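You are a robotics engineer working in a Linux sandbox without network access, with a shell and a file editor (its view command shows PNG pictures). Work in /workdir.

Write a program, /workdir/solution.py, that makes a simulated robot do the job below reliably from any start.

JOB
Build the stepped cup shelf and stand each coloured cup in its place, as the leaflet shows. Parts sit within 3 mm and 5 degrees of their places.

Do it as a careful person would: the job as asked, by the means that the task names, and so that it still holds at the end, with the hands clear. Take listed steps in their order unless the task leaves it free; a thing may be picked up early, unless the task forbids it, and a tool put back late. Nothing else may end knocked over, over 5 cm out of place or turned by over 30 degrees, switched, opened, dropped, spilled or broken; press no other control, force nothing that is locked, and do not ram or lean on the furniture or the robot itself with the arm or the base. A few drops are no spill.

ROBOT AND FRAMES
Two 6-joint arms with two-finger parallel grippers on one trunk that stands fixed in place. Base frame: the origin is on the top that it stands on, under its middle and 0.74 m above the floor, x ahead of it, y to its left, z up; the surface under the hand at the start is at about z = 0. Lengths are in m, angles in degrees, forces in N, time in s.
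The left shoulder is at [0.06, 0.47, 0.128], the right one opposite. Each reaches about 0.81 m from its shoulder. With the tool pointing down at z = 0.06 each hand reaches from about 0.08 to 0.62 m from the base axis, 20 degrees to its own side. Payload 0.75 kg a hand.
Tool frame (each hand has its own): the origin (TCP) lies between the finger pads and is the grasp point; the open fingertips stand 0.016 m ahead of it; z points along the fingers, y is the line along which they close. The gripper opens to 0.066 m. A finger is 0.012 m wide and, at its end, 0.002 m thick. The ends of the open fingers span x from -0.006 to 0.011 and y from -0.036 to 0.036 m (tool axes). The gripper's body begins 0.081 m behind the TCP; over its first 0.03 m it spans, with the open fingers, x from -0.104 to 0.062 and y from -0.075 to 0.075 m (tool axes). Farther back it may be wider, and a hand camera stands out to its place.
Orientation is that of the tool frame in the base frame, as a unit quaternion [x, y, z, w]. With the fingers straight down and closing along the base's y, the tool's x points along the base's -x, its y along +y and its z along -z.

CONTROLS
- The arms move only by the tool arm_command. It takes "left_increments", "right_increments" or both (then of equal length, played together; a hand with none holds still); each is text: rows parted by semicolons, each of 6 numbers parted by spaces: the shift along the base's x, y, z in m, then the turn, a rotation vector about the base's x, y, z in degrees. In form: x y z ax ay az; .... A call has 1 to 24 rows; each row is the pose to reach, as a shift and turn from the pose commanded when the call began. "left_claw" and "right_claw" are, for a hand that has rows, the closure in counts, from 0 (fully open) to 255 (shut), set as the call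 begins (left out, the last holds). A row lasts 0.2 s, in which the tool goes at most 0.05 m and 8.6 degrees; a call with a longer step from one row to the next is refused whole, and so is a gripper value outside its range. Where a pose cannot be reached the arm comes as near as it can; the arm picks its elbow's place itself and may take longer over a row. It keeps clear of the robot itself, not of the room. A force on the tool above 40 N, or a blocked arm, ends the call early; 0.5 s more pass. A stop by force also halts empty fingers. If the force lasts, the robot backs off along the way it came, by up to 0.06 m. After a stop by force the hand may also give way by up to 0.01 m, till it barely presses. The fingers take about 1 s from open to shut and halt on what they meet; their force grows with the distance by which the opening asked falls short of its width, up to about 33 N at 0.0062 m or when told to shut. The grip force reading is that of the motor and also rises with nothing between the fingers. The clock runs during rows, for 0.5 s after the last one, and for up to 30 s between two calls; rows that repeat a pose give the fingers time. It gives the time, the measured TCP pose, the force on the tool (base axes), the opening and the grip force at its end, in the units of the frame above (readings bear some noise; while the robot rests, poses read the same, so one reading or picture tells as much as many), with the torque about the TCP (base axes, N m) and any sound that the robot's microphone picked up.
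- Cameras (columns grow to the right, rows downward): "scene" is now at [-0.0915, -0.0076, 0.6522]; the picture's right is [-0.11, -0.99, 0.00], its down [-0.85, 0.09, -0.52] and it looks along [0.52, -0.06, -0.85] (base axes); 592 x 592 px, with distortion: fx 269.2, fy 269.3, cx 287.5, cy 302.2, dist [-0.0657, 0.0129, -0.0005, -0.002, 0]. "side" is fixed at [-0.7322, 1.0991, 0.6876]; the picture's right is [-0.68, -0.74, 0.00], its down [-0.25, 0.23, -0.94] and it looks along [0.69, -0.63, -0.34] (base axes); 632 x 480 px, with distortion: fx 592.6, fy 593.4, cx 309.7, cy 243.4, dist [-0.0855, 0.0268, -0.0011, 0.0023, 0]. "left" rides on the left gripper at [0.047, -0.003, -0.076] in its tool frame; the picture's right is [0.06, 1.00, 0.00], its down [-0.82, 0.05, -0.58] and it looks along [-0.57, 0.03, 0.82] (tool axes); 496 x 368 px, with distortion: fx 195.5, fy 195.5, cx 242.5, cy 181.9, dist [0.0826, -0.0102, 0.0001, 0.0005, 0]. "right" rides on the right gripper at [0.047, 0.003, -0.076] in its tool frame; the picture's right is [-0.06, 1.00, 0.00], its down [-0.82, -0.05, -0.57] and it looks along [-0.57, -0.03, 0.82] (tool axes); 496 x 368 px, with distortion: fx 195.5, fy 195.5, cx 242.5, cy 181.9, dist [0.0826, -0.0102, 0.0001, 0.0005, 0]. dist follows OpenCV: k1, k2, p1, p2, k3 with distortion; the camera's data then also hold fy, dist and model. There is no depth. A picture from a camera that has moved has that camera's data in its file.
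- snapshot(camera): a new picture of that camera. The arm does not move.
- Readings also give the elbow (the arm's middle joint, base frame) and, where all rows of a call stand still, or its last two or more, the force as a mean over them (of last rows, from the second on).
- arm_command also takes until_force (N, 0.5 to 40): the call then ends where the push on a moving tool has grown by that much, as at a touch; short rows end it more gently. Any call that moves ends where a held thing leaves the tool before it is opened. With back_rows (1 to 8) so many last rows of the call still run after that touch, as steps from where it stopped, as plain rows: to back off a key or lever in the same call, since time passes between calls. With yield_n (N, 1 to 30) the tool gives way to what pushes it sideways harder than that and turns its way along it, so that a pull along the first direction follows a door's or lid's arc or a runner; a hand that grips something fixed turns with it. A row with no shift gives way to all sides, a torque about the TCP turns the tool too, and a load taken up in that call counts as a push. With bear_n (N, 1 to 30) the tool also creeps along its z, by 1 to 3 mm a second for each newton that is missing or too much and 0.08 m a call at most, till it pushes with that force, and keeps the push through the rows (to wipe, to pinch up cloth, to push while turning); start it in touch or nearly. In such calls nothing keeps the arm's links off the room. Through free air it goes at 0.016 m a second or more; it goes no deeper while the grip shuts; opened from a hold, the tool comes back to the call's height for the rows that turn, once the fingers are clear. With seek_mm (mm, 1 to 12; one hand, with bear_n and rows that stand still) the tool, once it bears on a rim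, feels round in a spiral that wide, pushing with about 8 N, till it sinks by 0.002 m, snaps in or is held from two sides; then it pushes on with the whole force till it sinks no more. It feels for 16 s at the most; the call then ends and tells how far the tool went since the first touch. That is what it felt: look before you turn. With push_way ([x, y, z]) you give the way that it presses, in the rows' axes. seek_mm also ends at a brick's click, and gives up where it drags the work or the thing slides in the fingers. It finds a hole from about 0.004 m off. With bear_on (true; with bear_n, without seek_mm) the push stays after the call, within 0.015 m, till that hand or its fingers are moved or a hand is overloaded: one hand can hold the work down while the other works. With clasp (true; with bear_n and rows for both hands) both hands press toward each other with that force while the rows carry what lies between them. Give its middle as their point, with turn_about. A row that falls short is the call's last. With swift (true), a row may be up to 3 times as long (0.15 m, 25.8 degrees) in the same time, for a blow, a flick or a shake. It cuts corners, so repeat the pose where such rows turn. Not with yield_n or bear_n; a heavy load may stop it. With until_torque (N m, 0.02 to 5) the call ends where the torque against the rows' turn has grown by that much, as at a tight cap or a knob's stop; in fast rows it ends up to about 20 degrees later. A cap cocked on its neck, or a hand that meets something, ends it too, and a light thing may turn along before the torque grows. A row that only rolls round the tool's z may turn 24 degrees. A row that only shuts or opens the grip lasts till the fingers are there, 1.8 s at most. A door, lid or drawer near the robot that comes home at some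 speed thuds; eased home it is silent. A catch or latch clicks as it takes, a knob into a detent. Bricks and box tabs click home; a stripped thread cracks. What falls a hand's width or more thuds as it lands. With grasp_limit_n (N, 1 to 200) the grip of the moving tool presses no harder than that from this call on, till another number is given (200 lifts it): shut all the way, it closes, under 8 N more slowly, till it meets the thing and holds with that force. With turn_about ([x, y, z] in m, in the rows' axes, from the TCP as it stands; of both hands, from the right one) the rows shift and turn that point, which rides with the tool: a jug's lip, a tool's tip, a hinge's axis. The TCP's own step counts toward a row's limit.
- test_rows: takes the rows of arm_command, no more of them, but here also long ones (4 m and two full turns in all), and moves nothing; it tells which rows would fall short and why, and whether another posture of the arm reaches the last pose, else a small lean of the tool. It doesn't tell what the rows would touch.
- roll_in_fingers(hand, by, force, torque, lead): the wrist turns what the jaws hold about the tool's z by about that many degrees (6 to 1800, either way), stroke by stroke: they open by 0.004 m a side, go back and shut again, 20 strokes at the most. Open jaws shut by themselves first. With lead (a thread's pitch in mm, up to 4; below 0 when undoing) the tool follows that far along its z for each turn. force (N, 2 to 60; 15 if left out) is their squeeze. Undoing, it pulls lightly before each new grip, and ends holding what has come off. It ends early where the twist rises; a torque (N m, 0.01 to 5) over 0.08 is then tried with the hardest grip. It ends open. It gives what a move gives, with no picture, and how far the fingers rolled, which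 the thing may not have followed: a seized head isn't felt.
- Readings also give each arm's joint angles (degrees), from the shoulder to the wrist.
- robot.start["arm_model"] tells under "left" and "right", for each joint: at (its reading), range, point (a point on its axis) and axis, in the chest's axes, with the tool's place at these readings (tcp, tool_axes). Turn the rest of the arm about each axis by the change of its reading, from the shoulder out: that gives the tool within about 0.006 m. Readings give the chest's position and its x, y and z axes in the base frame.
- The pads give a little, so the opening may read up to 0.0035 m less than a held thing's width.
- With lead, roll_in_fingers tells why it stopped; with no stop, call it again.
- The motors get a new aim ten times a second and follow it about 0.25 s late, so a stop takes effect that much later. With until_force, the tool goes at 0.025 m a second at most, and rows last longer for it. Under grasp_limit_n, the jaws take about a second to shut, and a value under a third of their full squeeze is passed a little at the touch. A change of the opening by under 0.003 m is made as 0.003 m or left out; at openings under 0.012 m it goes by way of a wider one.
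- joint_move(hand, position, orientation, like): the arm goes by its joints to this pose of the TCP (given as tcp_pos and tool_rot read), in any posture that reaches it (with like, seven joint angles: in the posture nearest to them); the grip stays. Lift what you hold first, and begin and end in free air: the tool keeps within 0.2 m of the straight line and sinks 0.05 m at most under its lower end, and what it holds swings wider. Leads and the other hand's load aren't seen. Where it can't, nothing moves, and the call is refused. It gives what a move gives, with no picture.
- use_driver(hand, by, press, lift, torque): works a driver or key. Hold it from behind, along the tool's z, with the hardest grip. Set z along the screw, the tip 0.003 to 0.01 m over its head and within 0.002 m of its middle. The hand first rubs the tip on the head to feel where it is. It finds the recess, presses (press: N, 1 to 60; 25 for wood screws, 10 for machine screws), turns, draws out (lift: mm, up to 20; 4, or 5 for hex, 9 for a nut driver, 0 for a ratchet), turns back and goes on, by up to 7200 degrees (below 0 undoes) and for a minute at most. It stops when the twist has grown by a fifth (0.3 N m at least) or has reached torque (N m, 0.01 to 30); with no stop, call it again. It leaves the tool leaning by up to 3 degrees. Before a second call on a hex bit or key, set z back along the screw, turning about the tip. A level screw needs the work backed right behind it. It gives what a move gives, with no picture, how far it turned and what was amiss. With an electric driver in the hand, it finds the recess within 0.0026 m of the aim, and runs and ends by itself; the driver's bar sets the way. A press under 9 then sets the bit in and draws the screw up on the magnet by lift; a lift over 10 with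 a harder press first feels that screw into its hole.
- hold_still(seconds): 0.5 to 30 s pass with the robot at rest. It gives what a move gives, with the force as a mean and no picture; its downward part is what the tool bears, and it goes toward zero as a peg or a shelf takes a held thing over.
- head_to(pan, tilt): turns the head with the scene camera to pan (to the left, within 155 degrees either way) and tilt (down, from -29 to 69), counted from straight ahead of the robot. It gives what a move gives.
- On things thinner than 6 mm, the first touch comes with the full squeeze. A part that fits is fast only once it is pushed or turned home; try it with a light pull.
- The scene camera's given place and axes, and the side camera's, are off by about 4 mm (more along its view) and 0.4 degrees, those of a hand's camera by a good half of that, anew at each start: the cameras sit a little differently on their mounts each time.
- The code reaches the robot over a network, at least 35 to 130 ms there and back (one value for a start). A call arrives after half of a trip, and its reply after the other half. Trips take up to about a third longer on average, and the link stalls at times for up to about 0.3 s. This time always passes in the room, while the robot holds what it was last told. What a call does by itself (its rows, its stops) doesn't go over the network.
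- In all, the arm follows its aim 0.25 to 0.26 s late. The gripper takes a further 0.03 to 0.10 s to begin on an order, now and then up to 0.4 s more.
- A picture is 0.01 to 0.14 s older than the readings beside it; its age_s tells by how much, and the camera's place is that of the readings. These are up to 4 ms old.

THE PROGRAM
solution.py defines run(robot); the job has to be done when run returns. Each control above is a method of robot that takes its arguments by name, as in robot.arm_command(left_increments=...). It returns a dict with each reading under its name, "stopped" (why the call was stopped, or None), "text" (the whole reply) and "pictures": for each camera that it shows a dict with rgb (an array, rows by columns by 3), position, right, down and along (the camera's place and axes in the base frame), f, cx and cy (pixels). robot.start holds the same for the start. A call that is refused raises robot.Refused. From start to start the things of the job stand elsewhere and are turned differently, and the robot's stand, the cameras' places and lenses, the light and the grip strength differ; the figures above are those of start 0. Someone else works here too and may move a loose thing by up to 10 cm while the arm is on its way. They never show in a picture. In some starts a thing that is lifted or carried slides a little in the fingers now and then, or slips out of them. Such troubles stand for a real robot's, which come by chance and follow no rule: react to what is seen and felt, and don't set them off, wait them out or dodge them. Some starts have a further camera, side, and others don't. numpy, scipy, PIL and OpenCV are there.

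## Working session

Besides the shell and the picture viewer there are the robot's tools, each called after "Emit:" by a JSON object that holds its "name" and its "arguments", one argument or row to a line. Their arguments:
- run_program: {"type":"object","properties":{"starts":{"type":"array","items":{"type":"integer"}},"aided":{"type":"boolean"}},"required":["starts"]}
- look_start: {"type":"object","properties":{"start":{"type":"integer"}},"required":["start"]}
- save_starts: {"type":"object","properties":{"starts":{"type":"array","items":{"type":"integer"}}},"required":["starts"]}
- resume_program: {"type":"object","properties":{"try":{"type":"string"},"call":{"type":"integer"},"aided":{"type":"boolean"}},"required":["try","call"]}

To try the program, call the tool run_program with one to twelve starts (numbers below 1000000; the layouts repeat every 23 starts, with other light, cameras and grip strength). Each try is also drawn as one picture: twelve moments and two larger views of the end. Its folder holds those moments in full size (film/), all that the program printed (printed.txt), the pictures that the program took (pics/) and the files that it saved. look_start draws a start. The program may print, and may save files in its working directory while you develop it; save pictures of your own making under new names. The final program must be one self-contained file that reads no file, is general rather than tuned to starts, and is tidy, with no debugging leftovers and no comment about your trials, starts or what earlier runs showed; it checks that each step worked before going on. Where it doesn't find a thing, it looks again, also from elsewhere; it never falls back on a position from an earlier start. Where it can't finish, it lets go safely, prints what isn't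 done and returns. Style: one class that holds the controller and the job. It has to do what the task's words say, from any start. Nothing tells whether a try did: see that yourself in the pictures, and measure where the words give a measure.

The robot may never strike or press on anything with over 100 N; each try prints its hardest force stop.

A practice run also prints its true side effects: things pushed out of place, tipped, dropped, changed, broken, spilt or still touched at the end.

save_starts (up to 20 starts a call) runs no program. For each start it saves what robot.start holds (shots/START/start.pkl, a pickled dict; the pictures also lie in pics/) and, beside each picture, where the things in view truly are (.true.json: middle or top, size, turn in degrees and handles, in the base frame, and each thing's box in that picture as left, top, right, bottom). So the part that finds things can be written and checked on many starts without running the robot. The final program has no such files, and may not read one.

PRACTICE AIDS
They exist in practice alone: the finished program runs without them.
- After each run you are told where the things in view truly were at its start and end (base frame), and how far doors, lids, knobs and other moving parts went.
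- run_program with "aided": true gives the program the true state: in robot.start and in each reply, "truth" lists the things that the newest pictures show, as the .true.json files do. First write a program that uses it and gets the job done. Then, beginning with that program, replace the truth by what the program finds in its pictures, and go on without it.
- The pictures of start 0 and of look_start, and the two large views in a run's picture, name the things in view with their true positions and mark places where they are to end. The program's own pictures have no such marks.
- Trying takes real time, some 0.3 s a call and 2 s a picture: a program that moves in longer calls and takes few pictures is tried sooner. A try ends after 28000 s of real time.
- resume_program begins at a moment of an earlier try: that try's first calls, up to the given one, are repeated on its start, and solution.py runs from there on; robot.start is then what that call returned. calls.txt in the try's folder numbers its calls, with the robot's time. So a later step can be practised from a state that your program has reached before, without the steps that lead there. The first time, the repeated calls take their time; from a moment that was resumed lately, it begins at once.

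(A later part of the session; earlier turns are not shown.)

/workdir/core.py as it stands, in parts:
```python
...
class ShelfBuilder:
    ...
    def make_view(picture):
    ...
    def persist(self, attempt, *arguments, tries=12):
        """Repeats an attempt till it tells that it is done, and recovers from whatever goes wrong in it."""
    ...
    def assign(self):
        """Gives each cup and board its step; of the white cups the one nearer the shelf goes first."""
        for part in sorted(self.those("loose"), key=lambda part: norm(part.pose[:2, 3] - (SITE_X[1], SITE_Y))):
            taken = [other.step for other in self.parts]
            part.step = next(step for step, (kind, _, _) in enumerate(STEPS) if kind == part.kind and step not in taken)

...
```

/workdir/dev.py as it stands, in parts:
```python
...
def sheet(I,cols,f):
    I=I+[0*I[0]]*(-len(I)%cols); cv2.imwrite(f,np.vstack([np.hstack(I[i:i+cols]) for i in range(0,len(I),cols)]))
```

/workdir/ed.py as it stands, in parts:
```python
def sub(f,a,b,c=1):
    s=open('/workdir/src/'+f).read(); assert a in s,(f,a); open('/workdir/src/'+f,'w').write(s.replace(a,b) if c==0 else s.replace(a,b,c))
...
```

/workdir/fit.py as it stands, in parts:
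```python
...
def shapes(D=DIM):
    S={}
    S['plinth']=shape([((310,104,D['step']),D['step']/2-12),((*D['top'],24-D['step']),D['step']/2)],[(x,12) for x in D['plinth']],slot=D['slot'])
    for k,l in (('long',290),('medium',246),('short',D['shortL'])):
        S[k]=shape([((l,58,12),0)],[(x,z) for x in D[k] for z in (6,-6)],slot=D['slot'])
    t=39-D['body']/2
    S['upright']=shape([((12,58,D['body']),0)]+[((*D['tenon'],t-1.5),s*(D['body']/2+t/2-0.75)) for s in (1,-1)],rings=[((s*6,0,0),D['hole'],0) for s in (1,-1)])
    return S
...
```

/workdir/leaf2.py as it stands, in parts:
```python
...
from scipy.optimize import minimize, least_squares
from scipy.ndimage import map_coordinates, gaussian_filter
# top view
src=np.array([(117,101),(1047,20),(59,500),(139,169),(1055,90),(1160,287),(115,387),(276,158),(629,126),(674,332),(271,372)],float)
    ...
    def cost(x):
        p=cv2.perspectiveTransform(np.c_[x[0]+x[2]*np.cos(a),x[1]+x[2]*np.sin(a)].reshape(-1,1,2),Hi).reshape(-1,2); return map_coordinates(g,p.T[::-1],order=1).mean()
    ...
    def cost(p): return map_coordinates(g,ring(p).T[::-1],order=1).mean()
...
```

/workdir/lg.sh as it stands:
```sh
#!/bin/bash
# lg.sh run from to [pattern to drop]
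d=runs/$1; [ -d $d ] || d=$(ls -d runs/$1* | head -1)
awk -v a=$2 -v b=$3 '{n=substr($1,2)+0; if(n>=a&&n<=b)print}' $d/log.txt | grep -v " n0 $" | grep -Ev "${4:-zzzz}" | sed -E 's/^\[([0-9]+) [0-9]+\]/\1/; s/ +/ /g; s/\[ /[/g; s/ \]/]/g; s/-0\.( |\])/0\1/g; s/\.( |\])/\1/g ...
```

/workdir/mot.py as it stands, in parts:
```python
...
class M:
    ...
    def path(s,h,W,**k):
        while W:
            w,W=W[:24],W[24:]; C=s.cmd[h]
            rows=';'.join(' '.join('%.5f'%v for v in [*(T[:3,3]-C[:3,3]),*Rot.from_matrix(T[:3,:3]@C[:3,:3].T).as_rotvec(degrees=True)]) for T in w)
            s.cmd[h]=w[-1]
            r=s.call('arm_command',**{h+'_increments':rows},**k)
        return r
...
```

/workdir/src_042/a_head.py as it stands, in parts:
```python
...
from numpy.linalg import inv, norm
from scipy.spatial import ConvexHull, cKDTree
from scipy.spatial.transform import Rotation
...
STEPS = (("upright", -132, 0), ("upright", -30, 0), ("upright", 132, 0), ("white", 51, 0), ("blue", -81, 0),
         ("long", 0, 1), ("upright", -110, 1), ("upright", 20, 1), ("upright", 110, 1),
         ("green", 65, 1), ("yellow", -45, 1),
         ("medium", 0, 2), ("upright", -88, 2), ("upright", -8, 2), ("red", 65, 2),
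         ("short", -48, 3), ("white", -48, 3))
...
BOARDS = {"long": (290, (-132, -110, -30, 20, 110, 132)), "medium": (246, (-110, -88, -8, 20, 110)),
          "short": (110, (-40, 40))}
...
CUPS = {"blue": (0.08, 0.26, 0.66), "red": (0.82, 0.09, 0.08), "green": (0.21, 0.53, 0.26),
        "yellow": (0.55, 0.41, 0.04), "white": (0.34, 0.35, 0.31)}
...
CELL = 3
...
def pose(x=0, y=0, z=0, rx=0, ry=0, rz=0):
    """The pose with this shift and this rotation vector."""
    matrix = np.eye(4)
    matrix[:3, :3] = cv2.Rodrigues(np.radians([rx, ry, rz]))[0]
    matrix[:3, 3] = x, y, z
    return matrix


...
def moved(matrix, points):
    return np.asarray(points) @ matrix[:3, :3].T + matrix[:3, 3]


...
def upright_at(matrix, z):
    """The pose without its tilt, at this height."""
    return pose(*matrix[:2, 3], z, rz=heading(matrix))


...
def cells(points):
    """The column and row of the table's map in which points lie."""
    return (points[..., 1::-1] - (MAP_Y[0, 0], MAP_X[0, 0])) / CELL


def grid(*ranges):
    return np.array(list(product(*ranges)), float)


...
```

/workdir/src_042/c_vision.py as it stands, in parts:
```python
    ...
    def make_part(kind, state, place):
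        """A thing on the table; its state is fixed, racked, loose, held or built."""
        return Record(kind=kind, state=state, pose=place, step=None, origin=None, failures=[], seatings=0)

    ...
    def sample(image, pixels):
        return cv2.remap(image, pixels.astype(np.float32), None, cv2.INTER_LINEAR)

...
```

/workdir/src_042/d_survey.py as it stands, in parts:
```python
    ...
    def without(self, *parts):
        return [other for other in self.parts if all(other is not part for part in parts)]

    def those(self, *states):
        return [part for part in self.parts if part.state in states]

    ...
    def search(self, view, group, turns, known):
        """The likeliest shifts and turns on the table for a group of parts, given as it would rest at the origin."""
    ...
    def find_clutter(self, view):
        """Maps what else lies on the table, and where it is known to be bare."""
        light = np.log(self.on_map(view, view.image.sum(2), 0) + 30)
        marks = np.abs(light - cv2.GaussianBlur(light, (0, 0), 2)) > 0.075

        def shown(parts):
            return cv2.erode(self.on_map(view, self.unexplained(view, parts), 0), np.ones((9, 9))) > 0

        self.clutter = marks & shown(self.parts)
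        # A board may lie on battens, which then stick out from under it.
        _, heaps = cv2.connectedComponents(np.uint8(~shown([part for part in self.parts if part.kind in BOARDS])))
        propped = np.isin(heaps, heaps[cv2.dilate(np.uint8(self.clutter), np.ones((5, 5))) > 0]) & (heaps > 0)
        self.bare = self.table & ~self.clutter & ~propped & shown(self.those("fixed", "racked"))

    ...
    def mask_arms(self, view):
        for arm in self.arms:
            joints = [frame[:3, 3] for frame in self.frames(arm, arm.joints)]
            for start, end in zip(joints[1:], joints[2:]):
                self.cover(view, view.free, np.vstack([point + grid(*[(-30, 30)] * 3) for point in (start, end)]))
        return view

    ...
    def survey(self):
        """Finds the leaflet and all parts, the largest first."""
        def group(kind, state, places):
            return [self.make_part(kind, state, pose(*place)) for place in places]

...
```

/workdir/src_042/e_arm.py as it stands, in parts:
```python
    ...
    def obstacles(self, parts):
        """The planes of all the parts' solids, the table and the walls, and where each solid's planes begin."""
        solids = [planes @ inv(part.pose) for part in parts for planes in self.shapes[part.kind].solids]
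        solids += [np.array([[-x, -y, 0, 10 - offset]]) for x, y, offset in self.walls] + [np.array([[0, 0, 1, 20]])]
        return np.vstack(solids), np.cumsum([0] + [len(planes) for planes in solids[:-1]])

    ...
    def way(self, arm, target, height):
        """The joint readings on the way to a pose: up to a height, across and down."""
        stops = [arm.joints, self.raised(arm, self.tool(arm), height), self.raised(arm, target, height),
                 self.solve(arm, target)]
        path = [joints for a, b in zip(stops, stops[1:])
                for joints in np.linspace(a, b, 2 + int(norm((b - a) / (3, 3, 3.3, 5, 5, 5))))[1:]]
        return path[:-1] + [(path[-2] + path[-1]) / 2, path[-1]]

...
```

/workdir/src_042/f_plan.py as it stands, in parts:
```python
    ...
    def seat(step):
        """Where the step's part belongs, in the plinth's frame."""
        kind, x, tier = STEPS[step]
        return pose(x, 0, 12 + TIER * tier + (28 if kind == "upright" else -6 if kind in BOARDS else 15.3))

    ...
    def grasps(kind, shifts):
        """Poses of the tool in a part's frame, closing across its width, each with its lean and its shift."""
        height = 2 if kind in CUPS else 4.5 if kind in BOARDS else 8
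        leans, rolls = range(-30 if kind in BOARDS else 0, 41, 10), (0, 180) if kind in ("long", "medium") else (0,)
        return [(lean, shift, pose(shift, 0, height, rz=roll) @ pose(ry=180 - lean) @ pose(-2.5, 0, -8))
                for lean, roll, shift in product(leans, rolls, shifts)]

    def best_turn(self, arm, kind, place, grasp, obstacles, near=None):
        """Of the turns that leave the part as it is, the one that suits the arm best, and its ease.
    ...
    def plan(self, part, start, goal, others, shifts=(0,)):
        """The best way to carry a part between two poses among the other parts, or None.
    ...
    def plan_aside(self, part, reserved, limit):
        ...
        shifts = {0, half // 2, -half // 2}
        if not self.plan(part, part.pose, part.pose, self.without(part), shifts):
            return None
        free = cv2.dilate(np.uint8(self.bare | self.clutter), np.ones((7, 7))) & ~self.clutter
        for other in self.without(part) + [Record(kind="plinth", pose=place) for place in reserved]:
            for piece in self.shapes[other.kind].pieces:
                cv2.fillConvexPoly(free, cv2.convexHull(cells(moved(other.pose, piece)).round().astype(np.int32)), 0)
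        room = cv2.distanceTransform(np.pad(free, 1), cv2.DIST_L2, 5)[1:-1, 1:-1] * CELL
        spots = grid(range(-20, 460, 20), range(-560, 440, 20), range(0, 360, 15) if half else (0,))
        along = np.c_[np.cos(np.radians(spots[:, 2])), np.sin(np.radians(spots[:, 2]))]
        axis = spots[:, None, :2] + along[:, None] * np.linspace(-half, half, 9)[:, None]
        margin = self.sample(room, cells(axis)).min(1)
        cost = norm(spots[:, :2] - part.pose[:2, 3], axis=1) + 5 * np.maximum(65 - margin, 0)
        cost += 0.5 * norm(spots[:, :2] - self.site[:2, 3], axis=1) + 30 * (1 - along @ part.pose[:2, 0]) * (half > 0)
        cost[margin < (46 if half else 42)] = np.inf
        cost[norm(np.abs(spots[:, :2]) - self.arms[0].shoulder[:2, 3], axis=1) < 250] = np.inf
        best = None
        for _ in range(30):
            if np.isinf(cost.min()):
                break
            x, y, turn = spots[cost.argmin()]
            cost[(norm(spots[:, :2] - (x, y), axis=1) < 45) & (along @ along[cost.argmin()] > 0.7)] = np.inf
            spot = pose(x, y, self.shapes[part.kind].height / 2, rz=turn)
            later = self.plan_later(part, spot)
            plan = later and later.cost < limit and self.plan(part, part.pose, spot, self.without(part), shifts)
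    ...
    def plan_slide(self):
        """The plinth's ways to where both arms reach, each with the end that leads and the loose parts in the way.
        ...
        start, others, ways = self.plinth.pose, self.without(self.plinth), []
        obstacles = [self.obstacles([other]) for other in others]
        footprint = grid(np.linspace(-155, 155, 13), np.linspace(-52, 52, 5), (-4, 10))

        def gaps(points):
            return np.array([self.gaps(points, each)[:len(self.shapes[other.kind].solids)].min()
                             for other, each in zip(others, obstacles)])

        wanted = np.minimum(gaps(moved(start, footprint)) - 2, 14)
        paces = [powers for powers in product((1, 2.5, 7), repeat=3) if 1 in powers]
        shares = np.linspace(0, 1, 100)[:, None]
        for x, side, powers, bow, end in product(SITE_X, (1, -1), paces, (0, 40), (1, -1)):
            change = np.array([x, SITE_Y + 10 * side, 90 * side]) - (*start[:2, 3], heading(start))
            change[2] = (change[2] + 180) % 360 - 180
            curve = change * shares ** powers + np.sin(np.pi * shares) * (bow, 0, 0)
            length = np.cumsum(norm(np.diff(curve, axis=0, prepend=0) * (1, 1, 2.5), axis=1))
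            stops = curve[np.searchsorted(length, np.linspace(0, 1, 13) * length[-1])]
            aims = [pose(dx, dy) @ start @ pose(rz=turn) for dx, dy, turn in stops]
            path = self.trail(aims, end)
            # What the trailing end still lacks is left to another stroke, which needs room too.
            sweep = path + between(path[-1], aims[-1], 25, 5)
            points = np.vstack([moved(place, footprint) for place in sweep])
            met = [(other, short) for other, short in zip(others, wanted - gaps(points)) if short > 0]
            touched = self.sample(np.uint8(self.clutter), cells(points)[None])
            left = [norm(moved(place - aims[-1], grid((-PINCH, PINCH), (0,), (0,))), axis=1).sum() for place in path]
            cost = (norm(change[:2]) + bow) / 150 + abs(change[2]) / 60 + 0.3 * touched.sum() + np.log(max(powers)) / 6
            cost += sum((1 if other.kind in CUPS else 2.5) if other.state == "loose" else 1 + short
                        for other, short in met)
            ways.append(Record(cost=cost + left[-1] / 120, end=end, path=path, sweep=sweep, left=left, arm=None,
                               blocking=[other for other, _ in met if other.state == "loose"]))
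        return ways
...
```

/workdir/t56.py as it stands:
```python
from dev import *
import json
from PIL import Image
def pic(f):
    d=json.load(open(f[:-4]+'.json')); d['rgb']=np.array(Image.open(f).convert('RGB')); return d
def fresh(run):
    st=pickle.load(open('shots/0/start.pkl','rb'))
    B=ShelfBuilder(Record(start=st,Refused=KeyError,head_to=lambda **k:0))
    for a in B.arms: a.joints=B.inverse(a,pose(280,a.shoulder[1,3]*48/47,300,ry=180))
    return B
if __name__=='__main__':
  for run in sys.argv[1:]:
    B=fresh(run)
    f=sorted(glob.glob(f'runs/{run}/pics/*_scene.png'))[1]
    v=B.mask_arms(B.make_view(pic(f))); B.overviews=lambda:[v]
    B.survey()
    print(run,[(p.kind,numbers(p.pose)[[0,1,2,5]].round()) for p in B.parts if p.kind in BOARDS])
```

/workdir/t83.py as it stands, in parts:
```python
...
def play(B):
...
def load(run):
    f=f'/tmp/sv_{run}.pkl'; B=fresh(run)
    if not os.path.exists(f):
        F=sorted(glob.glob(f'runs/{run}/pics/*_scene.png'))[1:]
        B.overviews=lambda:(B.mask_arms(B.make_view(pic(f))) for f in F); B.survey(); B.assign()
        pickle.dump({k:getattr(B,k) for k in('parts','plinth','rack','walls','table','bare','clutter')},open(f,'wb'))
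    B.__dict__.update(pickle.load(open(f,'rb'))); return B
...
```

View /workdir/v/a.png

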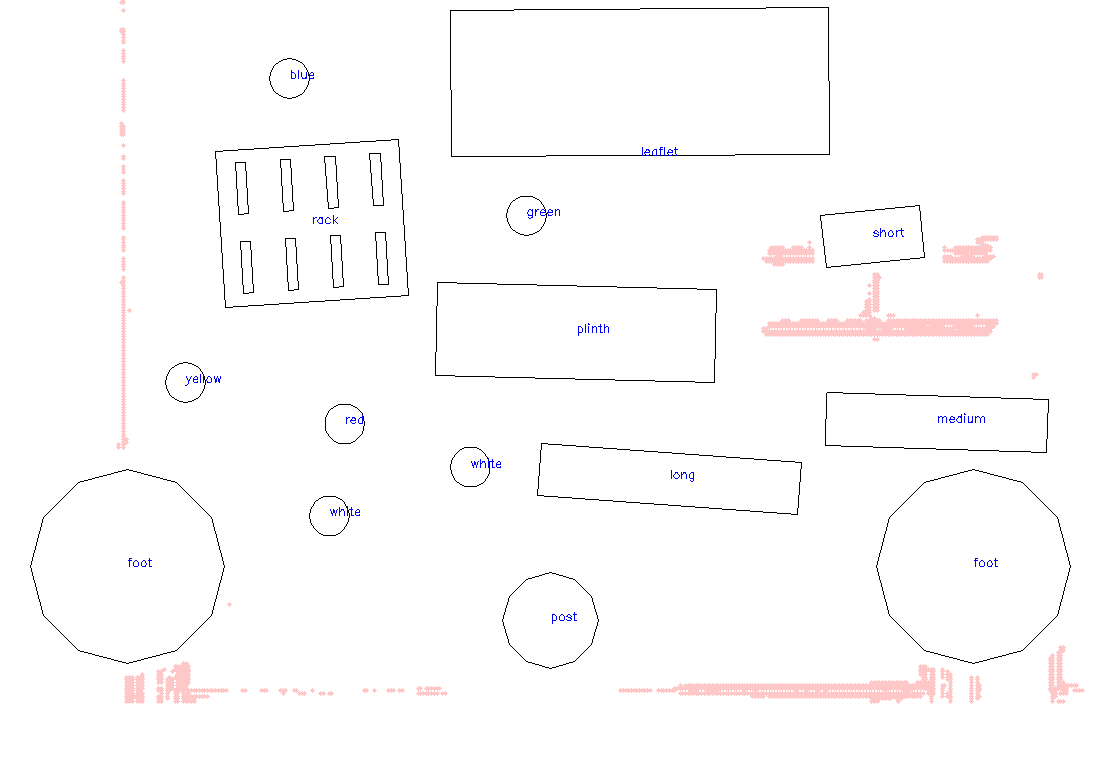

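View /workdir/v/m.png

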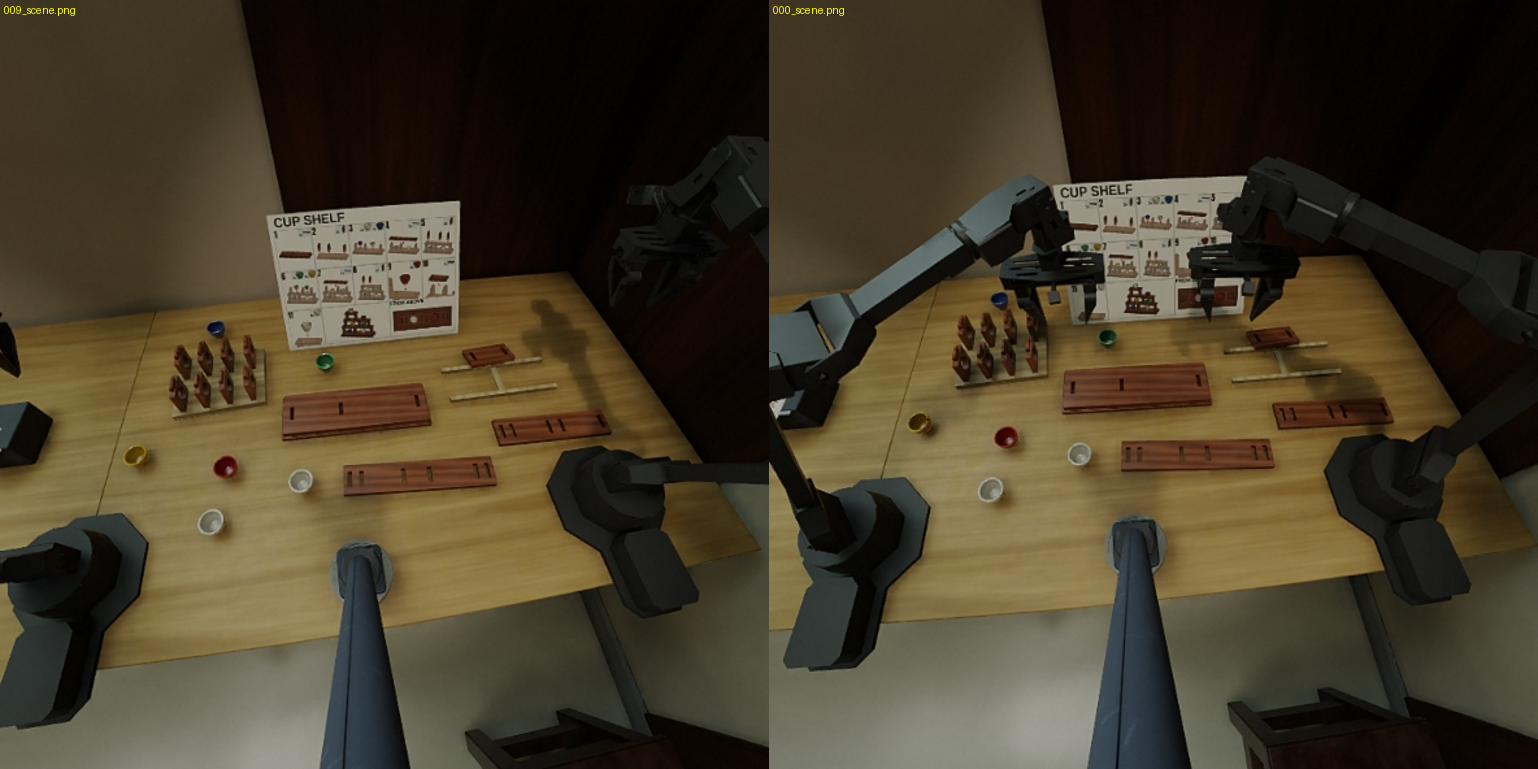

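```bash
cd /workdir && export OMP_NUM_THREADS=1 OPENBLAS_NUM_THREADS=1; cat > t90.py <<'E'
from t84 import *
def freemap(B,part,reserved):
    free = cv2.dilate(np.uint8(B.bare | B.clutter), np.ones((7, 7))) & ~B.clutter
    for other in B.without(part) + [Record(kind="plinth", pose=place) for place in reserved]:
        for piece in B.shapes[other.kind].pieces:
            cv2.fillConvexPoly(free, cv2.convexHull(cells(moved(other.pose, piece)).round().astype(np.int32)), 0)
    room = cv2.distanceTransform(np.pad(free, 1), cv2.DIST_L2, 5)[1:-1, 1:-1] * CELL
    half=BOARDS[part.kind][0]/2-20
    spots = grid(range(-20, 460, 20), range(-560, 440, 20), range(0, 360, 15))
    along = np.c_[np.cos(np.radians(spots[:, 2])), np.sin(np.radians(spots[:, 2]))]
    axis = spots[:, None, :2] + along[:, None] * np.linspace(-half, half, 9)[:, None]
    margin = B.sample(room, cells(axis)).min(1)
    far=norm(np.abs(spots[:, :2]) - B.arms[0].shoulder[:2, 3], axis=1) >= 250
    im=cv2.cvtColor(free*200,cv2.COLOR_GRAY2BGR); im[room>=46]=(120,255,120); im[B.clutter]=(0,0,255)
    print([(m,int(((margin>=m)&far).sum())) for m in (34,38,42,46,50)],spots[(margin>=46)&far&(spots[:,2]<180)][:12].tolist())
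    return cv2.resize(im[::-1,::-1],None,fx=1.6,fy=1.6,interpolation=cv2.INTER_NEAREST)
if __name__=='__main__':
  I=[]
  for run in sys.argv[1:]:
    B=load(run); way=min(B.plan_slide(),key=lambda w:w.cost); part=[p for p in way.blocking if p.kind in BOARDS][0]
    print(run,part.kind); I.append(freemap(B,part,way.sweep))
  sheet(I,2,'v/m.png')
E
python3 t90.py 042_start231 034_start162 034_start168 034_start169 2>&1 | cut -c1-330
```

```text
042_start231 long
[(34, 58), (38, 28), (42, 14), (46, 0), (50, 0)] []
034_start162 long
[(34, 114), (38, 70), (42, 50), (46, 26), (50, 24)] [[400.0, -560.0, 30.0], [420.0, -560.0, 15.0], [420.0, -560.0, 30.0], [420.0, -560.0, 45.0], [420.0, -540.0, 30.0], [440.0, -560.0, 0.0], [440.0, -560.0, 15.0], [440.0, -560.0, 30.0], [440.0, -560.0, 45.0], [440.0, -540.0, 0.0], [440.0, -540.0, 15.0], [440.0, -540.0, 30.0]]
034_start168 long
[(34, 110), (38, 78), (42, 66), (46, 36), (50, 32)] [[80.0, -220.0, 120.0], [80.0, -220.0, 135.0], [80.0, -200.0, 135.0], [100.0, -220.0, 120.0], [100.0, -220.0, 135.0], [100.0, -220.0, 150.0], [100.0, -220.0, 165.0], [100.0, -200.0, 135.0], [100.0, -200.0, 150.0], [100.0, -200.0, 165.0], [100.0, -180.0, 150.0], [120.0, -220.0, 
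034_start169 long
[(34, 88), (38, 50), (42, 18), (46, 0), (50, 0)] []
```

View /workdir/v/m.png

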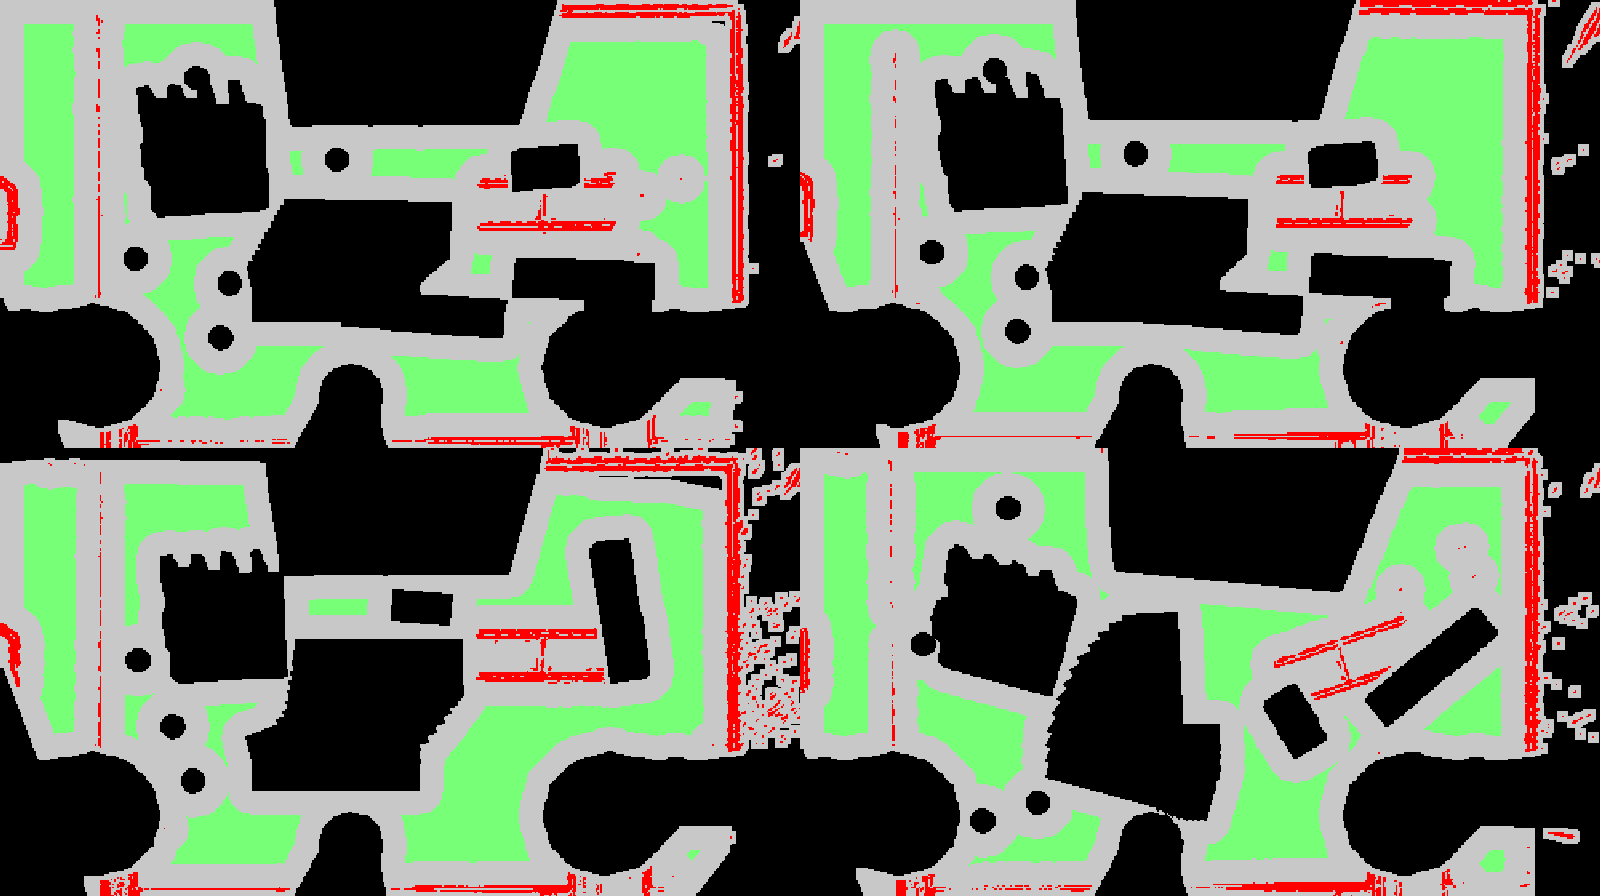

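```bash
cd /workdir && export OMP_NUM_THREADS=1 OPENBLAS_NUM_THREADS=1; for f in $(grep -l "held thing left" runs/*/log.txt); do awk -v f=$f '/PICK/{p=$4" "$5} /STOP.*held thing left/{print f, $1, p, prev} /travel|follow|settle|look|claw/{prev=$3" "$4" "$5" "$6" "$7" "$8}' $f; done | cut -c1-130
cat > t91.py <<'E'
from t84 import *
def state(B,site,upto,loose):
    B.plinth.pose=B.site=site
    B.parts=[p for p in B.parts if p.state=='fixed']+[B.plinth]
    for s in range(upto):
        p=B.make_part(STEPS[s][0],'built',site@B.seat(s)); p.step=s; B.parts.append(p)
    p=B.make_part(STEPS[upto][0],'loose',loose); p.step=upto; B.parts.append(p); return p
if __name__=='__main__':
    B=load('042_start235'); p=state(B,pose(196,49,12,rz=89),11,pose(91,0,6,rz=91))
    B.permitted=lambda arm,tool,m:norm((arm.shoulder-tool)[:2,3])>185+m
    obs=B.obstacles(B.without(p))
    for arm in B.arms:
      for shift in (-105,-90,-70,-51,0,51,70,90,105):
        print(arm.name,shift,' '.join('%d:%.1f'%(lean,B.best_turn(arm,p.kind,p.pose,g,obs)[0]) for lean,s,g in B.grasps('medium',(shift,)) if B.best_turn(arm,p.kind,p.pose,g,obs)[0]>-0.6))
E
python3 t91.py
```

```text
runs/014_start1/log.txt [35 long right follow 1 miss [ 1.1 -1.3]
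runs/014_start7/log.txt [284 long right claw (0, 200) w57.3 f 32.2
runs/015_start3/log.txt [795 short right follow 1 miss [ 3.1 10.8]
runs/018_start13/log.txt [62 green left claw (17,) w17.5 f 32.9 
runs/018_start14/log.txt [56 short left claw (17,) w18.1 f 2.8 
runs/018_start19/log.txt [64 green left claw (17,) w17.5 f 23.0 
runs/018_start20/log.txt [45 long right follow 1 miss [ 1.8 -1.5]
runs/018_start20/log.txt [567 short right claw (0, 200) w57.0 f 32.6
runs/019_start14/log.txt [53 short left claw (17,) w17.4 f 24.1 
runs/026_start46/log.txt [404 upright left claw (0, 200) w56.9 f 30.9
runs/026_start56/log.txt [140 white left claw (17,) w17.6 f 27.9 
runs/026_start57/log.txt [506 short right claw (0, 200) w57.0 f 33.5
runs/027_start60/log.txt [250 long right claw (0, 200) w57.4 f 32.7
runs/027_start61/log.txt [495 medium left claw (0, 200) w57.5 f 32.5
runs/029_start107/log.txt [545 medium right claw (0, 200) w57.6 f 32.5
runs/030_start124/log.txt [442 medium right claw (0, 200) w57.8 f 32.8
runs/041_start212/log.txt [702 medium left follow 1 miss [ 1.8 -3.
left -105 -30:-0.2 -20:-0.3 -10:-0.4 0:-0.4 0:-0.2 10:-0.3 40:-0.2
left -90 -30:-0.2 -20:-0.3 -10:-0.4 0:-0.4 0:-0.3 40:-0.3
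left -70 -30:-0.2 -20:-0.3 -10:-0.3 -10:-0.2 0:-0.4 10:-0.4 40:-0.4
left -51 -30:-0.2 -20:-0.3 -10:-0.3 -10:-0.5 0:-0.4 10:-0.4 40:-0.6
left 0 -20:-0.2 -10:-0.3 0:-0.3 10:-0.4 20:-0.4 30:-0.4
left 51 -30:-0.2 -20:-0.2 -10:-0.3 0:-0.3 10:-0.4 10:-0.3 20:-0.4 20:0.0 30:-0.4 30:-0.1 40:-0.4
left 70 -30:-0.3 -20:-0.2 -10:-0.3 0:-0.3 0:-0.3 10:-0.4 10:0.0 20:-0.4 20:0.1 30:-0.4 30:-0.2 40:-0.4
left 90 -30:-0.4 -20:-0.1 -10:-0.2 -10:-0.2 0:-0.3 0:0.0 10:-0.3 10:0.1 20:-0.4 20:0.1 30:-0.4 30:-0.3 40:-0.4
left 105 -30:-0.4 -20:-0.1 -20:-0.3 -10:-0.2 -10:-0.0 0:-0.3 0:0.1 10:-0.3 10:0.1 20:-0.4 20:0.1 30:-0.4 30:-0.4 40:-0.4
right -105 -30:-0.4 -20:-0.2 -20:0.2 -10:-0.2 -10:-0.3 0:-0.3 0:-0.3 10:-0.2 10:-0.2 20:0.5 20:-0.2 30:-0.3 30:-0.3 40:-0.3
right -90 -30:-0.3 -20:-0.3 -10:-0.2 -10:-0.3 0:-0.3 0:-0.3 10:-0.3 10:-0.2 20:-0.3 20:-0.2 30:-0.3 30:-0.3 40:-0.3
right -70 -30:-0.2 -20:-0.3 -10:-0.2 0:-0.2 0:-0.2 10:-0.3 10:-0.2 20:-0.3 20:-0.3 30:-0.2 30:-0.3 40:-0.3
right -51 -30:-0.3 -20:-0.2 -10:-0.5 0:-0.2 10:-0.3 10:-0.2 20:-0.3 20:-0.3 30:-0.3 30:-0.3 40:-0.3
right 0 -10:-0.2 0:-0.2 10:-0.3 20:-0.3 30:-0.3
right 51 -10:-0.6 -10:-0.2 0:-0.2 10:-0.3 40:-0.5
right 70 -10:-0.2 -10:-0.2 0:-0.3 10:-0.3 40:-0.4
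right 90 -20:-0.2 -10:-0.2 0:0.0 0:-0.3 40:-0.2
right 105 -20:-0.2 -10:-0.2 0:-0.2 0:-0.3 10:-0.1
```

```bash
cd /workdir && export OMP_NUM_THREADS=1 OPENBLAS_NUM_THREADS=1; cat > t92.py <<'E'
import glob,re,sys,numpy as np
np.set_printoptions(precision=2,suppress=True,linewidth=200)
vec=lambda s:np.array(re.search(r'\[([^\]]*)\]',s).group(1).split(),float)
R={}
for f in sorted(sum((glob.glob(f'runs/{p}*/log.txt') for p in sys.argv[1:]),[])):
    cur=None
    for l in open(f):
        t=l.split(']',1)[-1].strip()
        if t.startswith('PUT'):
            w=t.split(); cur=dict(kind=w[1],looks=[],pushes=0,f=f) if len(w)==2 and w[1] in('long','medium','short') else None
        elif cur is None: continue
        elif t.startswith('look'): cur['looks'].append(dict(seen='True' in t))
        elif t.startswith('plinth true') and cur['looks']: cur['looks'][-1]['p']=vec(t)
        elif t.startswith('held true') and cur['looks']: cur['looks'][-1]['h']=vec(t)
        elif t.startswith('settle'): cur['pushes']+=1; cur.setdefault('n',len(cur['looks']))
        elif t.startswith('claw'):
            R.setdefault(cur['kind'],[]).append(cur); cur=None
for k,C in R.items():
    print(k,len(C),'pushes',np.bincount([c['pushes'] for c in C]),'centre look saw shelf',sum(c['looks'][0]['seen'] for c in C if c['looks']),'looks',np.bincount([c.get('n',0) for c in C]))
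    E=[]
    for c in C:
        L=c['looks'][:c.get('n',0)]
        if len(L)==3 and all('p' in l and 'h' in l and np.linalg.norm(l['h'][:2]-l['p'][:2])<8 for l in L): E.append([l['h'][:2]-l['p'][:2] for l in L])
    if E: E=np.array(E); print('   n',len(E),'rms per look',np.sqrt((E**2).mean(0)).ravel(),'max',np.abs(E).max(0).ravel())
E
python3 t92.py 027 028 029 030 041
```

```text
long 44 pushes [ 0 41  3] centre look saw shelf 0 looks [ 0  0  1 43]
   n 43 rms per look [0.66 0.67 1.02 0.81 0.94 0.79] max [1.8 1.7 2.5 1.7 2.4 1.6]
medium 45 pushes [ 1 43  1] centre look saw shelf 0 looks [ 1  0  2 42]
   n 42 rms per look [0.68 0.74 0.93 0.67 0.99 0.73] max [1.6 1.6 1.7 1.6 2.1 1.8]
short 44 pushes [ 0 44] centre look saw shelf 21 looks [ 0  0  7 37]
```

```bash
cd /workdir && grep -h "TROUBLE" runs/02[5-9]*/log.txt runs/03*/log.txt runs/041*/log.txt | sed -E 's/^\[[0-9 ]+\] //; s/row [0-9]+/row N/' | cut -c1-90 | sort | uniq -c | sort -rn | head -30; for f in $(grep -l "shelf is not where" runs/02[5-9]*/log.txt runs/03*/log.txt runs/041*/log.txt); do awk -v f=$f '/=====/{p=$4" "$5} /shelf is not where/{print f,$1,p}' $f; done; ls runs/041*/film/ | head -14
```

```text
      6 TROUBLE the medium part lies otherwise than planned
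      5 TROUBLE the shelf is not where it was
      5 TROUBLE the right arm has stopped short: stopped in row N (right hand): the held thing lef
      3 TROUBLE the medium part has moved
      3 TROUBLE the left arm has stopped short: stopped in row N (left hand): the held thing left 
      3 TROUBLE the blue part has moved
      2 TROUBLE the yellow part has moved
      2 TROUBLE the long part lies otherwise than planned
      2 TROUBLE the long part has moved
      2 TROUBLE the green part has moved
      2 TROUBLE a finger came down on something beside the red part
      2 TROUBLE a finger came down on something beside the green part
      1 TROUBLE the yellow part has turned too far in the fingers
      1 TROUBLE the white part lies otherwise than planned
      1 TROUBLE the white part has moved
      1 TROUBLE the upright part has moved
      1 TROUBLE the short part has moved
      1 TROUBLE the red part has moved
      1 TROUBLE the medium part does not go home
      1 TROUBLE the long and the medium board have been taken for each other
      1 TROUBLE the left arm has stopped short: stopped in row N (left hand): the force on the too
      1 TROUBLE the fingers have missed the long part
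      1 TROUBLE the fingers have missed the green part
      1 TROUBLE in recover the right arm has stopped short: stopped in row N (right hand): the hel
      1 TROUBLE a finger came down on something beside the blue part
runs/026_start56/log.txt [78 slide_plinth cpu
runs/029_start107/log.txt [97 slide_plinth cpu
runs/029_start107/log.txt [293 build_in 3
runs/029_start113/log.txt [63 slide_plinth cpu
runs/029_start118/log.txt [84 slide_plinth cpu
runs/041_start202/film/:
00_0s.png
01_46s.png
02_104s.png
03_162s.png
04_243s.png
05_337s.png
06_420s.png
07_585s.png
08_808s.png
09_999s.png
10_1168s.png
11_1245s.png
```

```bash
cd /workdir && ./lg.sh 029_start107 280 310 "fit " | head -50; echo; ./lg.sh 029_start113 55 72 "fit " | head -30; echo; ./lg.sh 029_start118 76 92 "fit " | head -24
```

```text
282 look left shelf False off [1.5 0.2 -0.2 -1.6 1.6 -1.5 0.9 0.4 0.6 -0.1 -0.1 0] w65.9
282 plinth true-est [-0.8 1.6 0 -0.8]
282 inspect white [0.3 0]
285 settle 2 [1 0.9]
286 look left shelf False off [1.5 0.2 -0.2 -1.6 1.6 -1.5 0.9 0.4 0.6 -0.1 -0.1 0] w65.9
286 plinth true-est [-0.8 1.6 0 -0.8]
286 inspect white [0.3 0.1]
287 follow 1 miss [0.7 -0.6] F [1.2 -0.3 3.5]
288 claw (0, 14) w38.2 f 13.3
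289 follow 1 miss [0.9 1.1] F [-1.2 -0.1 -3.7]
289 PUT white 
291 travel left [206.8 102.5 93.5]
293 look left shelf False off [1.5 0.2 -0.2 -1.6 1.6 -1.5 0.9 0.4 0.6 -0.1 -0.1 0] w38.2
293 plinth true-est [-0.8 1.6 0 -0.8]
293 held true-est [-0.2 1.3 1.1] yaw 111/60.0 tilt 1/0.6
293 TROUBLE the shelf is not where it was
293 RECOVER
294 follow 1 miss [0.6 1.9] F [-0.3 0.4 -3.9]
296 travel left [280 480 300]
298 travel right [176.5 -65.2 253.4]
299 PUT white 
301 travel right [280 -480 300]
303 travel left [206.9 99 93.9]
305 look left shelf True off [1.5 0.2 -0.2 -1.5 1.6 -1.5 1 0.3 0.1 -0.1 -0.1 0] w38.2
305 plinth true-est [-0.8 1.9 0 -0.8]
305 held true-est [0.6 1.2 0.7] yaw -24/-75.3 tilt 0/0.1
307 look left shelf True off [1.5 0.2 -0.2 -1.5 1.7 -1.6 0.9 0.2 -0.4 -0.1 0 0] w38.2
307 plinth true-est [-0.7 1.9 0 -0.8]
307 held true-est [0.6 1.3 0.4] yaw -24/-75.3 tilt 1/0.0

56 settle 3 [1 -1.3]
57 claw (66,) w65.9 f 0.1
58 follow 1 miss [0.9 0.5] F [0.6 0.1 -2.9]
58 ===== slide_plinth cpu 25
60 travel left [280 480 300]
62 travel right [358.9 -72.2 68.5]
63 TROUBLE the shelf is not where it was
63 RECOVER
64 claw (66,) w65.9 f 0.0
65 follow 1 miss [1.1 -3.1] F [1 0.1 -3.4]
66 claw (66,) w65.9 f 0.1
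68 travel right [299 -39.4 221.6]
71 travel right [280 -480 300]
72 locate plinth True [298.9 104.5 12]

76 claw (66,) w65.9 f 0.1
78 travel left [174.6 145.6 224.7]
79 ===== slide_plinth cpu 25
81 travel left [280 480 300]
83 travel right [249.9 -108.7 68.5]
84 TROUBLE the shelf is not where it was
84 RECOVER
85 claw (66,) w65.9 f 0.0
86 follow 1 miss [0.6 1.1] F [0.3 -0.1 -2.7]
87 claw (66,) w65.9 f 0.2
89 travel right [194.2 -81.2 224]
90 ===== slide_plinth cpu 28
91 travel right [269.4 -103.6 68.5]
92 look right shelf True off [0.4 -0.3 -0.1 -1.9 1 1.8 0.7 0.5 0 0.2 0 0] w65.9
92 plinth true-est [-1.8 0.2 0 0.4]
```

```bash
cd /workdir && export OMP_NUM_THREADS=1 OPENBLAS_NUM_THREADS=1
ls -d runs/0[2-4]*/ | sed 's/_start.*//' | uniq -c | tr '\n' ' '; python3 - <<'E'
import cProfile,pstats
from t83 import *
B=load('042_start231')
cProfile.run('B.plan_slide()','/tmp/p'); pstats.Stats('/tmp/p').sort_stats('cumtime').print_stats(12)
E
```

```text
      1 runs/020       4 runs/021       1 runs/022       1 runs/023       1 runs/024       3 runs/025      12 runs/026      12 runs/027      12 runs/028      12 runs/029      12 runs/030      12 runs/031      12 runs/032       4 runs/033      12 runs/034      12 runs/035       1 runs/036       1 runs/037       1 runs/038       1 runs/039       1 runs/040       8 runs/041      12 runs/042       1 runs/043 Thu Dec 24 20:11:12 2026    /tmp/p

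         1317161 function calls in 11.408 seconds

   Ordered by: cumulative time
   List reduced from 122 to 12 due to restriction <12>

   ncalls  tottime  percall  cumtime  percall filename:lineno(function)
        1    0.000    0.000   11.407   11.407 {built-in method builtins.exec}
        1    0.002    0.002   11.407   11.407 <string>:1(<module>)
        1    0.197    0.197   11.406   11.406 /workdir/core.py:987(plan_slide)
      457    0.066    0.000    8.980    0.020 /workdir/core.py:996(gaps)
    10054    2.774    0.000    8.863    0.001 /workdir/core.py:703(gaps)
    10054    5.884    0.001    5.884    0.001 {method 'reduceat' of 'numpy.ufunc' objects}
      456    0.161    0.000    1.337    0.003 /workdir/core.py:977(trail)
     5928    0.241    0.000    0.819    0.000 /workdir/core.py:87(numbers)
    28464    0.165    0.000    0.494    0.000 /workdir/core.py:79(pose)
      456    0.076    0.000    0.313    0.001 /workdir/core.py:105(between)
    56588    0.279    0.000    0.279    0.000 {method 'reduce' of 'numpy.ufunc' objects}
```

```bash
cd /workdir && export OMP_NUM_THREADS=1 OPENBLAS_NUM_THREADS=1; cp core.py core_042.py; cat > e1.py <<'E'
from ed import *
sub('d_survey.py','''        self.clutter = marks & shown(self.parts)
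''','''        # Lone specks are the grain of the wood or of the picture.
        marks &= shown(self.parts)
        self.clutter = marks & (cv2.blur(np.float32(marks), (15, 15)) > 0.04)
''')
sub('f_plan.py','''        spots = grid(range(-20, 460, 20), range(-560, 440, 20), range(0, 360, 15) if half else (0,))
''','''        spots = grid(range(-20, 620, 20), range(-700, 580, 20), range(0, 360, 15) if half else (0,))
        reach = norm(np.abs(spots[:, :2]) - self.arms[0].shoulder[:2, 3], axis=1)
        spots = spots[(reach > 250) & (reach < 610)]
''')
sub('f_plan.py','''        margin = self.sample(room, cells(axis)).min(1)
''','''        margin = map_coordinates(room, cells(axis).T[::-1], order=1).min(0)
''')
sub('f_plan.py','''        cost[norm(np.abs(spots[:, :2]) - self.arms[0].shoulder[:2, 3], axis=1) < 250] = np.inf
''','')
sub('a_head.py','''from scipy.spatial import''','''from scipy.ndimage import map_coordinates
from scipy.spatial import''')
sub('f_plan.py','''        def gaps(points):
            return np.array([self.gaps(points, each)[:len(self.shapes[other.kind].solids)].min()
                             for other, each in zip(others, obstacles)])
''','''        def gaps(points):
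            for other, each in zip(others, obstacles):
                shape, distance = self.shapes[other.kind], norm(points - other.pose[:3, 3], axis=1)
                near = points[distance <= max(shape.radius + 20, distance.min())]
                yield self.gaps(near, each)[:len(shape.solids)].min()
''')
sub('f_plan.py','''np.minimum(gaps(moved(start, footprint)) - 2, 14)''','''np.minimum(np.array([*gaps(moved(start, footprint))]) - 2, 14)''')
sub('f_plan.py','''wanted - gaps(points))''','''wanted - [*gaps(points)])''')
E
python3 e1.py; cat > t93.py <<'E'
# offline: the whole planning chain on recorded surveys, with one thing displaced if asked
from t83 import *
import core
def load2(run):
    f=f'/tmp/sw_{run}.pkl'; B=fresh(run)
    F=sorted(glob.glob(f'runs/{run}/pics/*_scene.png'))[1:]
    if not os.path.exists(f):
        B.overviews=lambda:(B.mask_arms(B.make_view(pic(f))) for f in F); B.survey(); B.assign()
        pickle.dump({k:getattr(B,k) for k in('parts','plinth','rack','walls','table')},open(f,'wb'))
    B.__dict__.update(pickle.load(open(f,'rb')))
    rest=B.parts; B.find_clutter(B.mask_arms(B.make_view(pic(F[0])))); return B
def shove(B,rng,kinds=None):
    for _ in range(400):
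        part=rng.choice([p for p in B.those('loose')+[B.plinth] if not kinds or p.kind in kinds]); a=rng.uniform(0,7); r=rng.uniform(40,100)
        P=pose(r*np.cos(a),r*np.sin(a))@part.pose@pose(rz=rng.uniform(-25,25)); P=upright_at(P,B.shapes[part.kind].height/2)
        pts=moved(P,B.shapes[part.kind].points)
        if B.gaps(pts,B.obstacles(B.without(part)))[:-1].min()>12 and pts[:,0].min()>-50 and not B.sample(np.uint8(B.clutter),cells(pts)[None]).any() and norm(np.abs(P[:2,3])-(60,470))<640:
            part.pose=P; return '%s->%.0f,%.0f'%(part.kind,*P[:2,3])
def whole(B):
    s=play(B)
    if 'FAIL' in s or 'LOOP' in s: return s
    ev=[]; worst=0
    def carry(plan,spot=None):
        nonlocal worst
        if spot is None: plan.part.pose,plan.part.state=B.plinth.pose@B.seat(plan.part.step),'built'; worst=max(worst,plan.cost)
        else: plan.part.pose=spot; ev.append(plan.part.kind[0] if plan.part.kind in CUPS else plan.part.kind[0].upper())
    B.carry=carry; B.travel=B.look=lambda *a:None; B.recover=lambda:None
    try:
        for step,(kind,_,_) in enumerate(STEPS):
            if step==0 or kind in('long','medium'):
                with suppress(RuntimeError): B.persist(B.make_room,tries=8)
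            B.persist(B.build_in,step,tries=4)
    except RuntimeError as e: return s+' | '+' '.join(ev)+f' FAIL {step} {e}'
    return s+' | '+' '.join(ev)+' worst %.2f'%worst
ALL=sorted(d[5:] for p in('02[6-9]','03[0-5]','04[12]') for d in glob.glob(f'runs/{p}_*'))
if __name__=='__main__':
    runs=ALL if sys.argv[2]=='all' else [r for r in ALL if any(r.startswith(p) for p in sys.argv[2].split(','))]
    for run in runs[::-1][int(sys.argv[1])::2]:
        t=time.time()
        try: B=load2(run)
        except (RuntimeError,IndexError) as e: print(run,'nosurvey',e,flush=True); continue
        note=shove(B,np.random.default_rng(int(run[9:])+1000*int(sys.argv[3])),sys.argv[4:]) if len(sys.argv)>3 else ''
        print(run,int(run[9:])%23,note,whole(B),'%.0fs'%(time.time()-t),flush=True)
E
python3 -c "import dev"; (nohup python3 t93.py 0 all > /tmp/o0.txt 2>&1 &) ; (nohup python3 t93.py 1 all > /tmp/o1.txt 2>&1 &); sleep 420; cat /tmp/o0.txt /tmp/o1.txt
```

```text
042_start241 11  g y R>13(tw0) => 180 50 90 | w worst 0.38 49s
042_start239 9  L>13(tw0) => 202 30 -89 |  worst 0.43 22s
042_start237 7  L r w w L>13(tw0) R>13(tw0) => 159 30 -90 | w w w w FAIL 9 it takes too many tries 63s
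042_start235 5  b L>13(tw1) => 160 50 90 |  FAIL 9 neither hand gets at the green part 32s
042_start233 3  S b L>13(tw0) R>13(tw0) => 199 30 -90 | y FAIL 9 neither hand gets at the green part 50s
042_start231 1  L w L>13(tw0) R>13(tw0) => 199 30 -90 | r FAIL 11 neither hand gets at the medium part 42s
041_start220 13  g L>13(tw1) R>13(tw0) => 179 30 -90 | w FAIL 16 neither hand gets at the white part 44s
041_start213 6  y w R>13(tw1) L>13(tw0) => 161 30 -90 | g FAIL 16 neither hand gets at the white part 43s
041_start209 2  S b y L>13(tw0) R>13(tw0) => 199 30 -90 | w worst 0.43 51s
042_start240 10  g y w L>13(tw0) => 200 30 -90 |  worst 0.33 46s
042_start238 8  L r y L>13(tw1) R>13(tw0) => 161 30 -90 | S FAIL 16 neither hand gets at the white part 48s
042_start236 6  y w R>13(tw0) L>13(tw0) => 161 30 -90 | g worst 0.34 43s
042_start234 4  b r w L>13(tw0) R>13(tw0) => 199 30 -90 |  worst 0.36 52s
042_start232 2  S b y L>13(tw0) R>13(tw0) => 199 30 -90 | w worst 0.45 52s
042_start230 0  g w L>13(tw1) R>13(tw0) => 199 30 -90 |  worst 0.37 35s
041_start215 8  L r y L>13(tw1) R>13(tw0) => 181 30 -90 | S FAIL 16 neither hand gets at the white part 46s
041_start212 5  b L>13(tw1) => 180 50 90 |  FAIL 9 neither hand gets at the green part 29s
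041_start207 0  g w L>13(tw1) => 176 52 80 | b worst 0.39 41s
```

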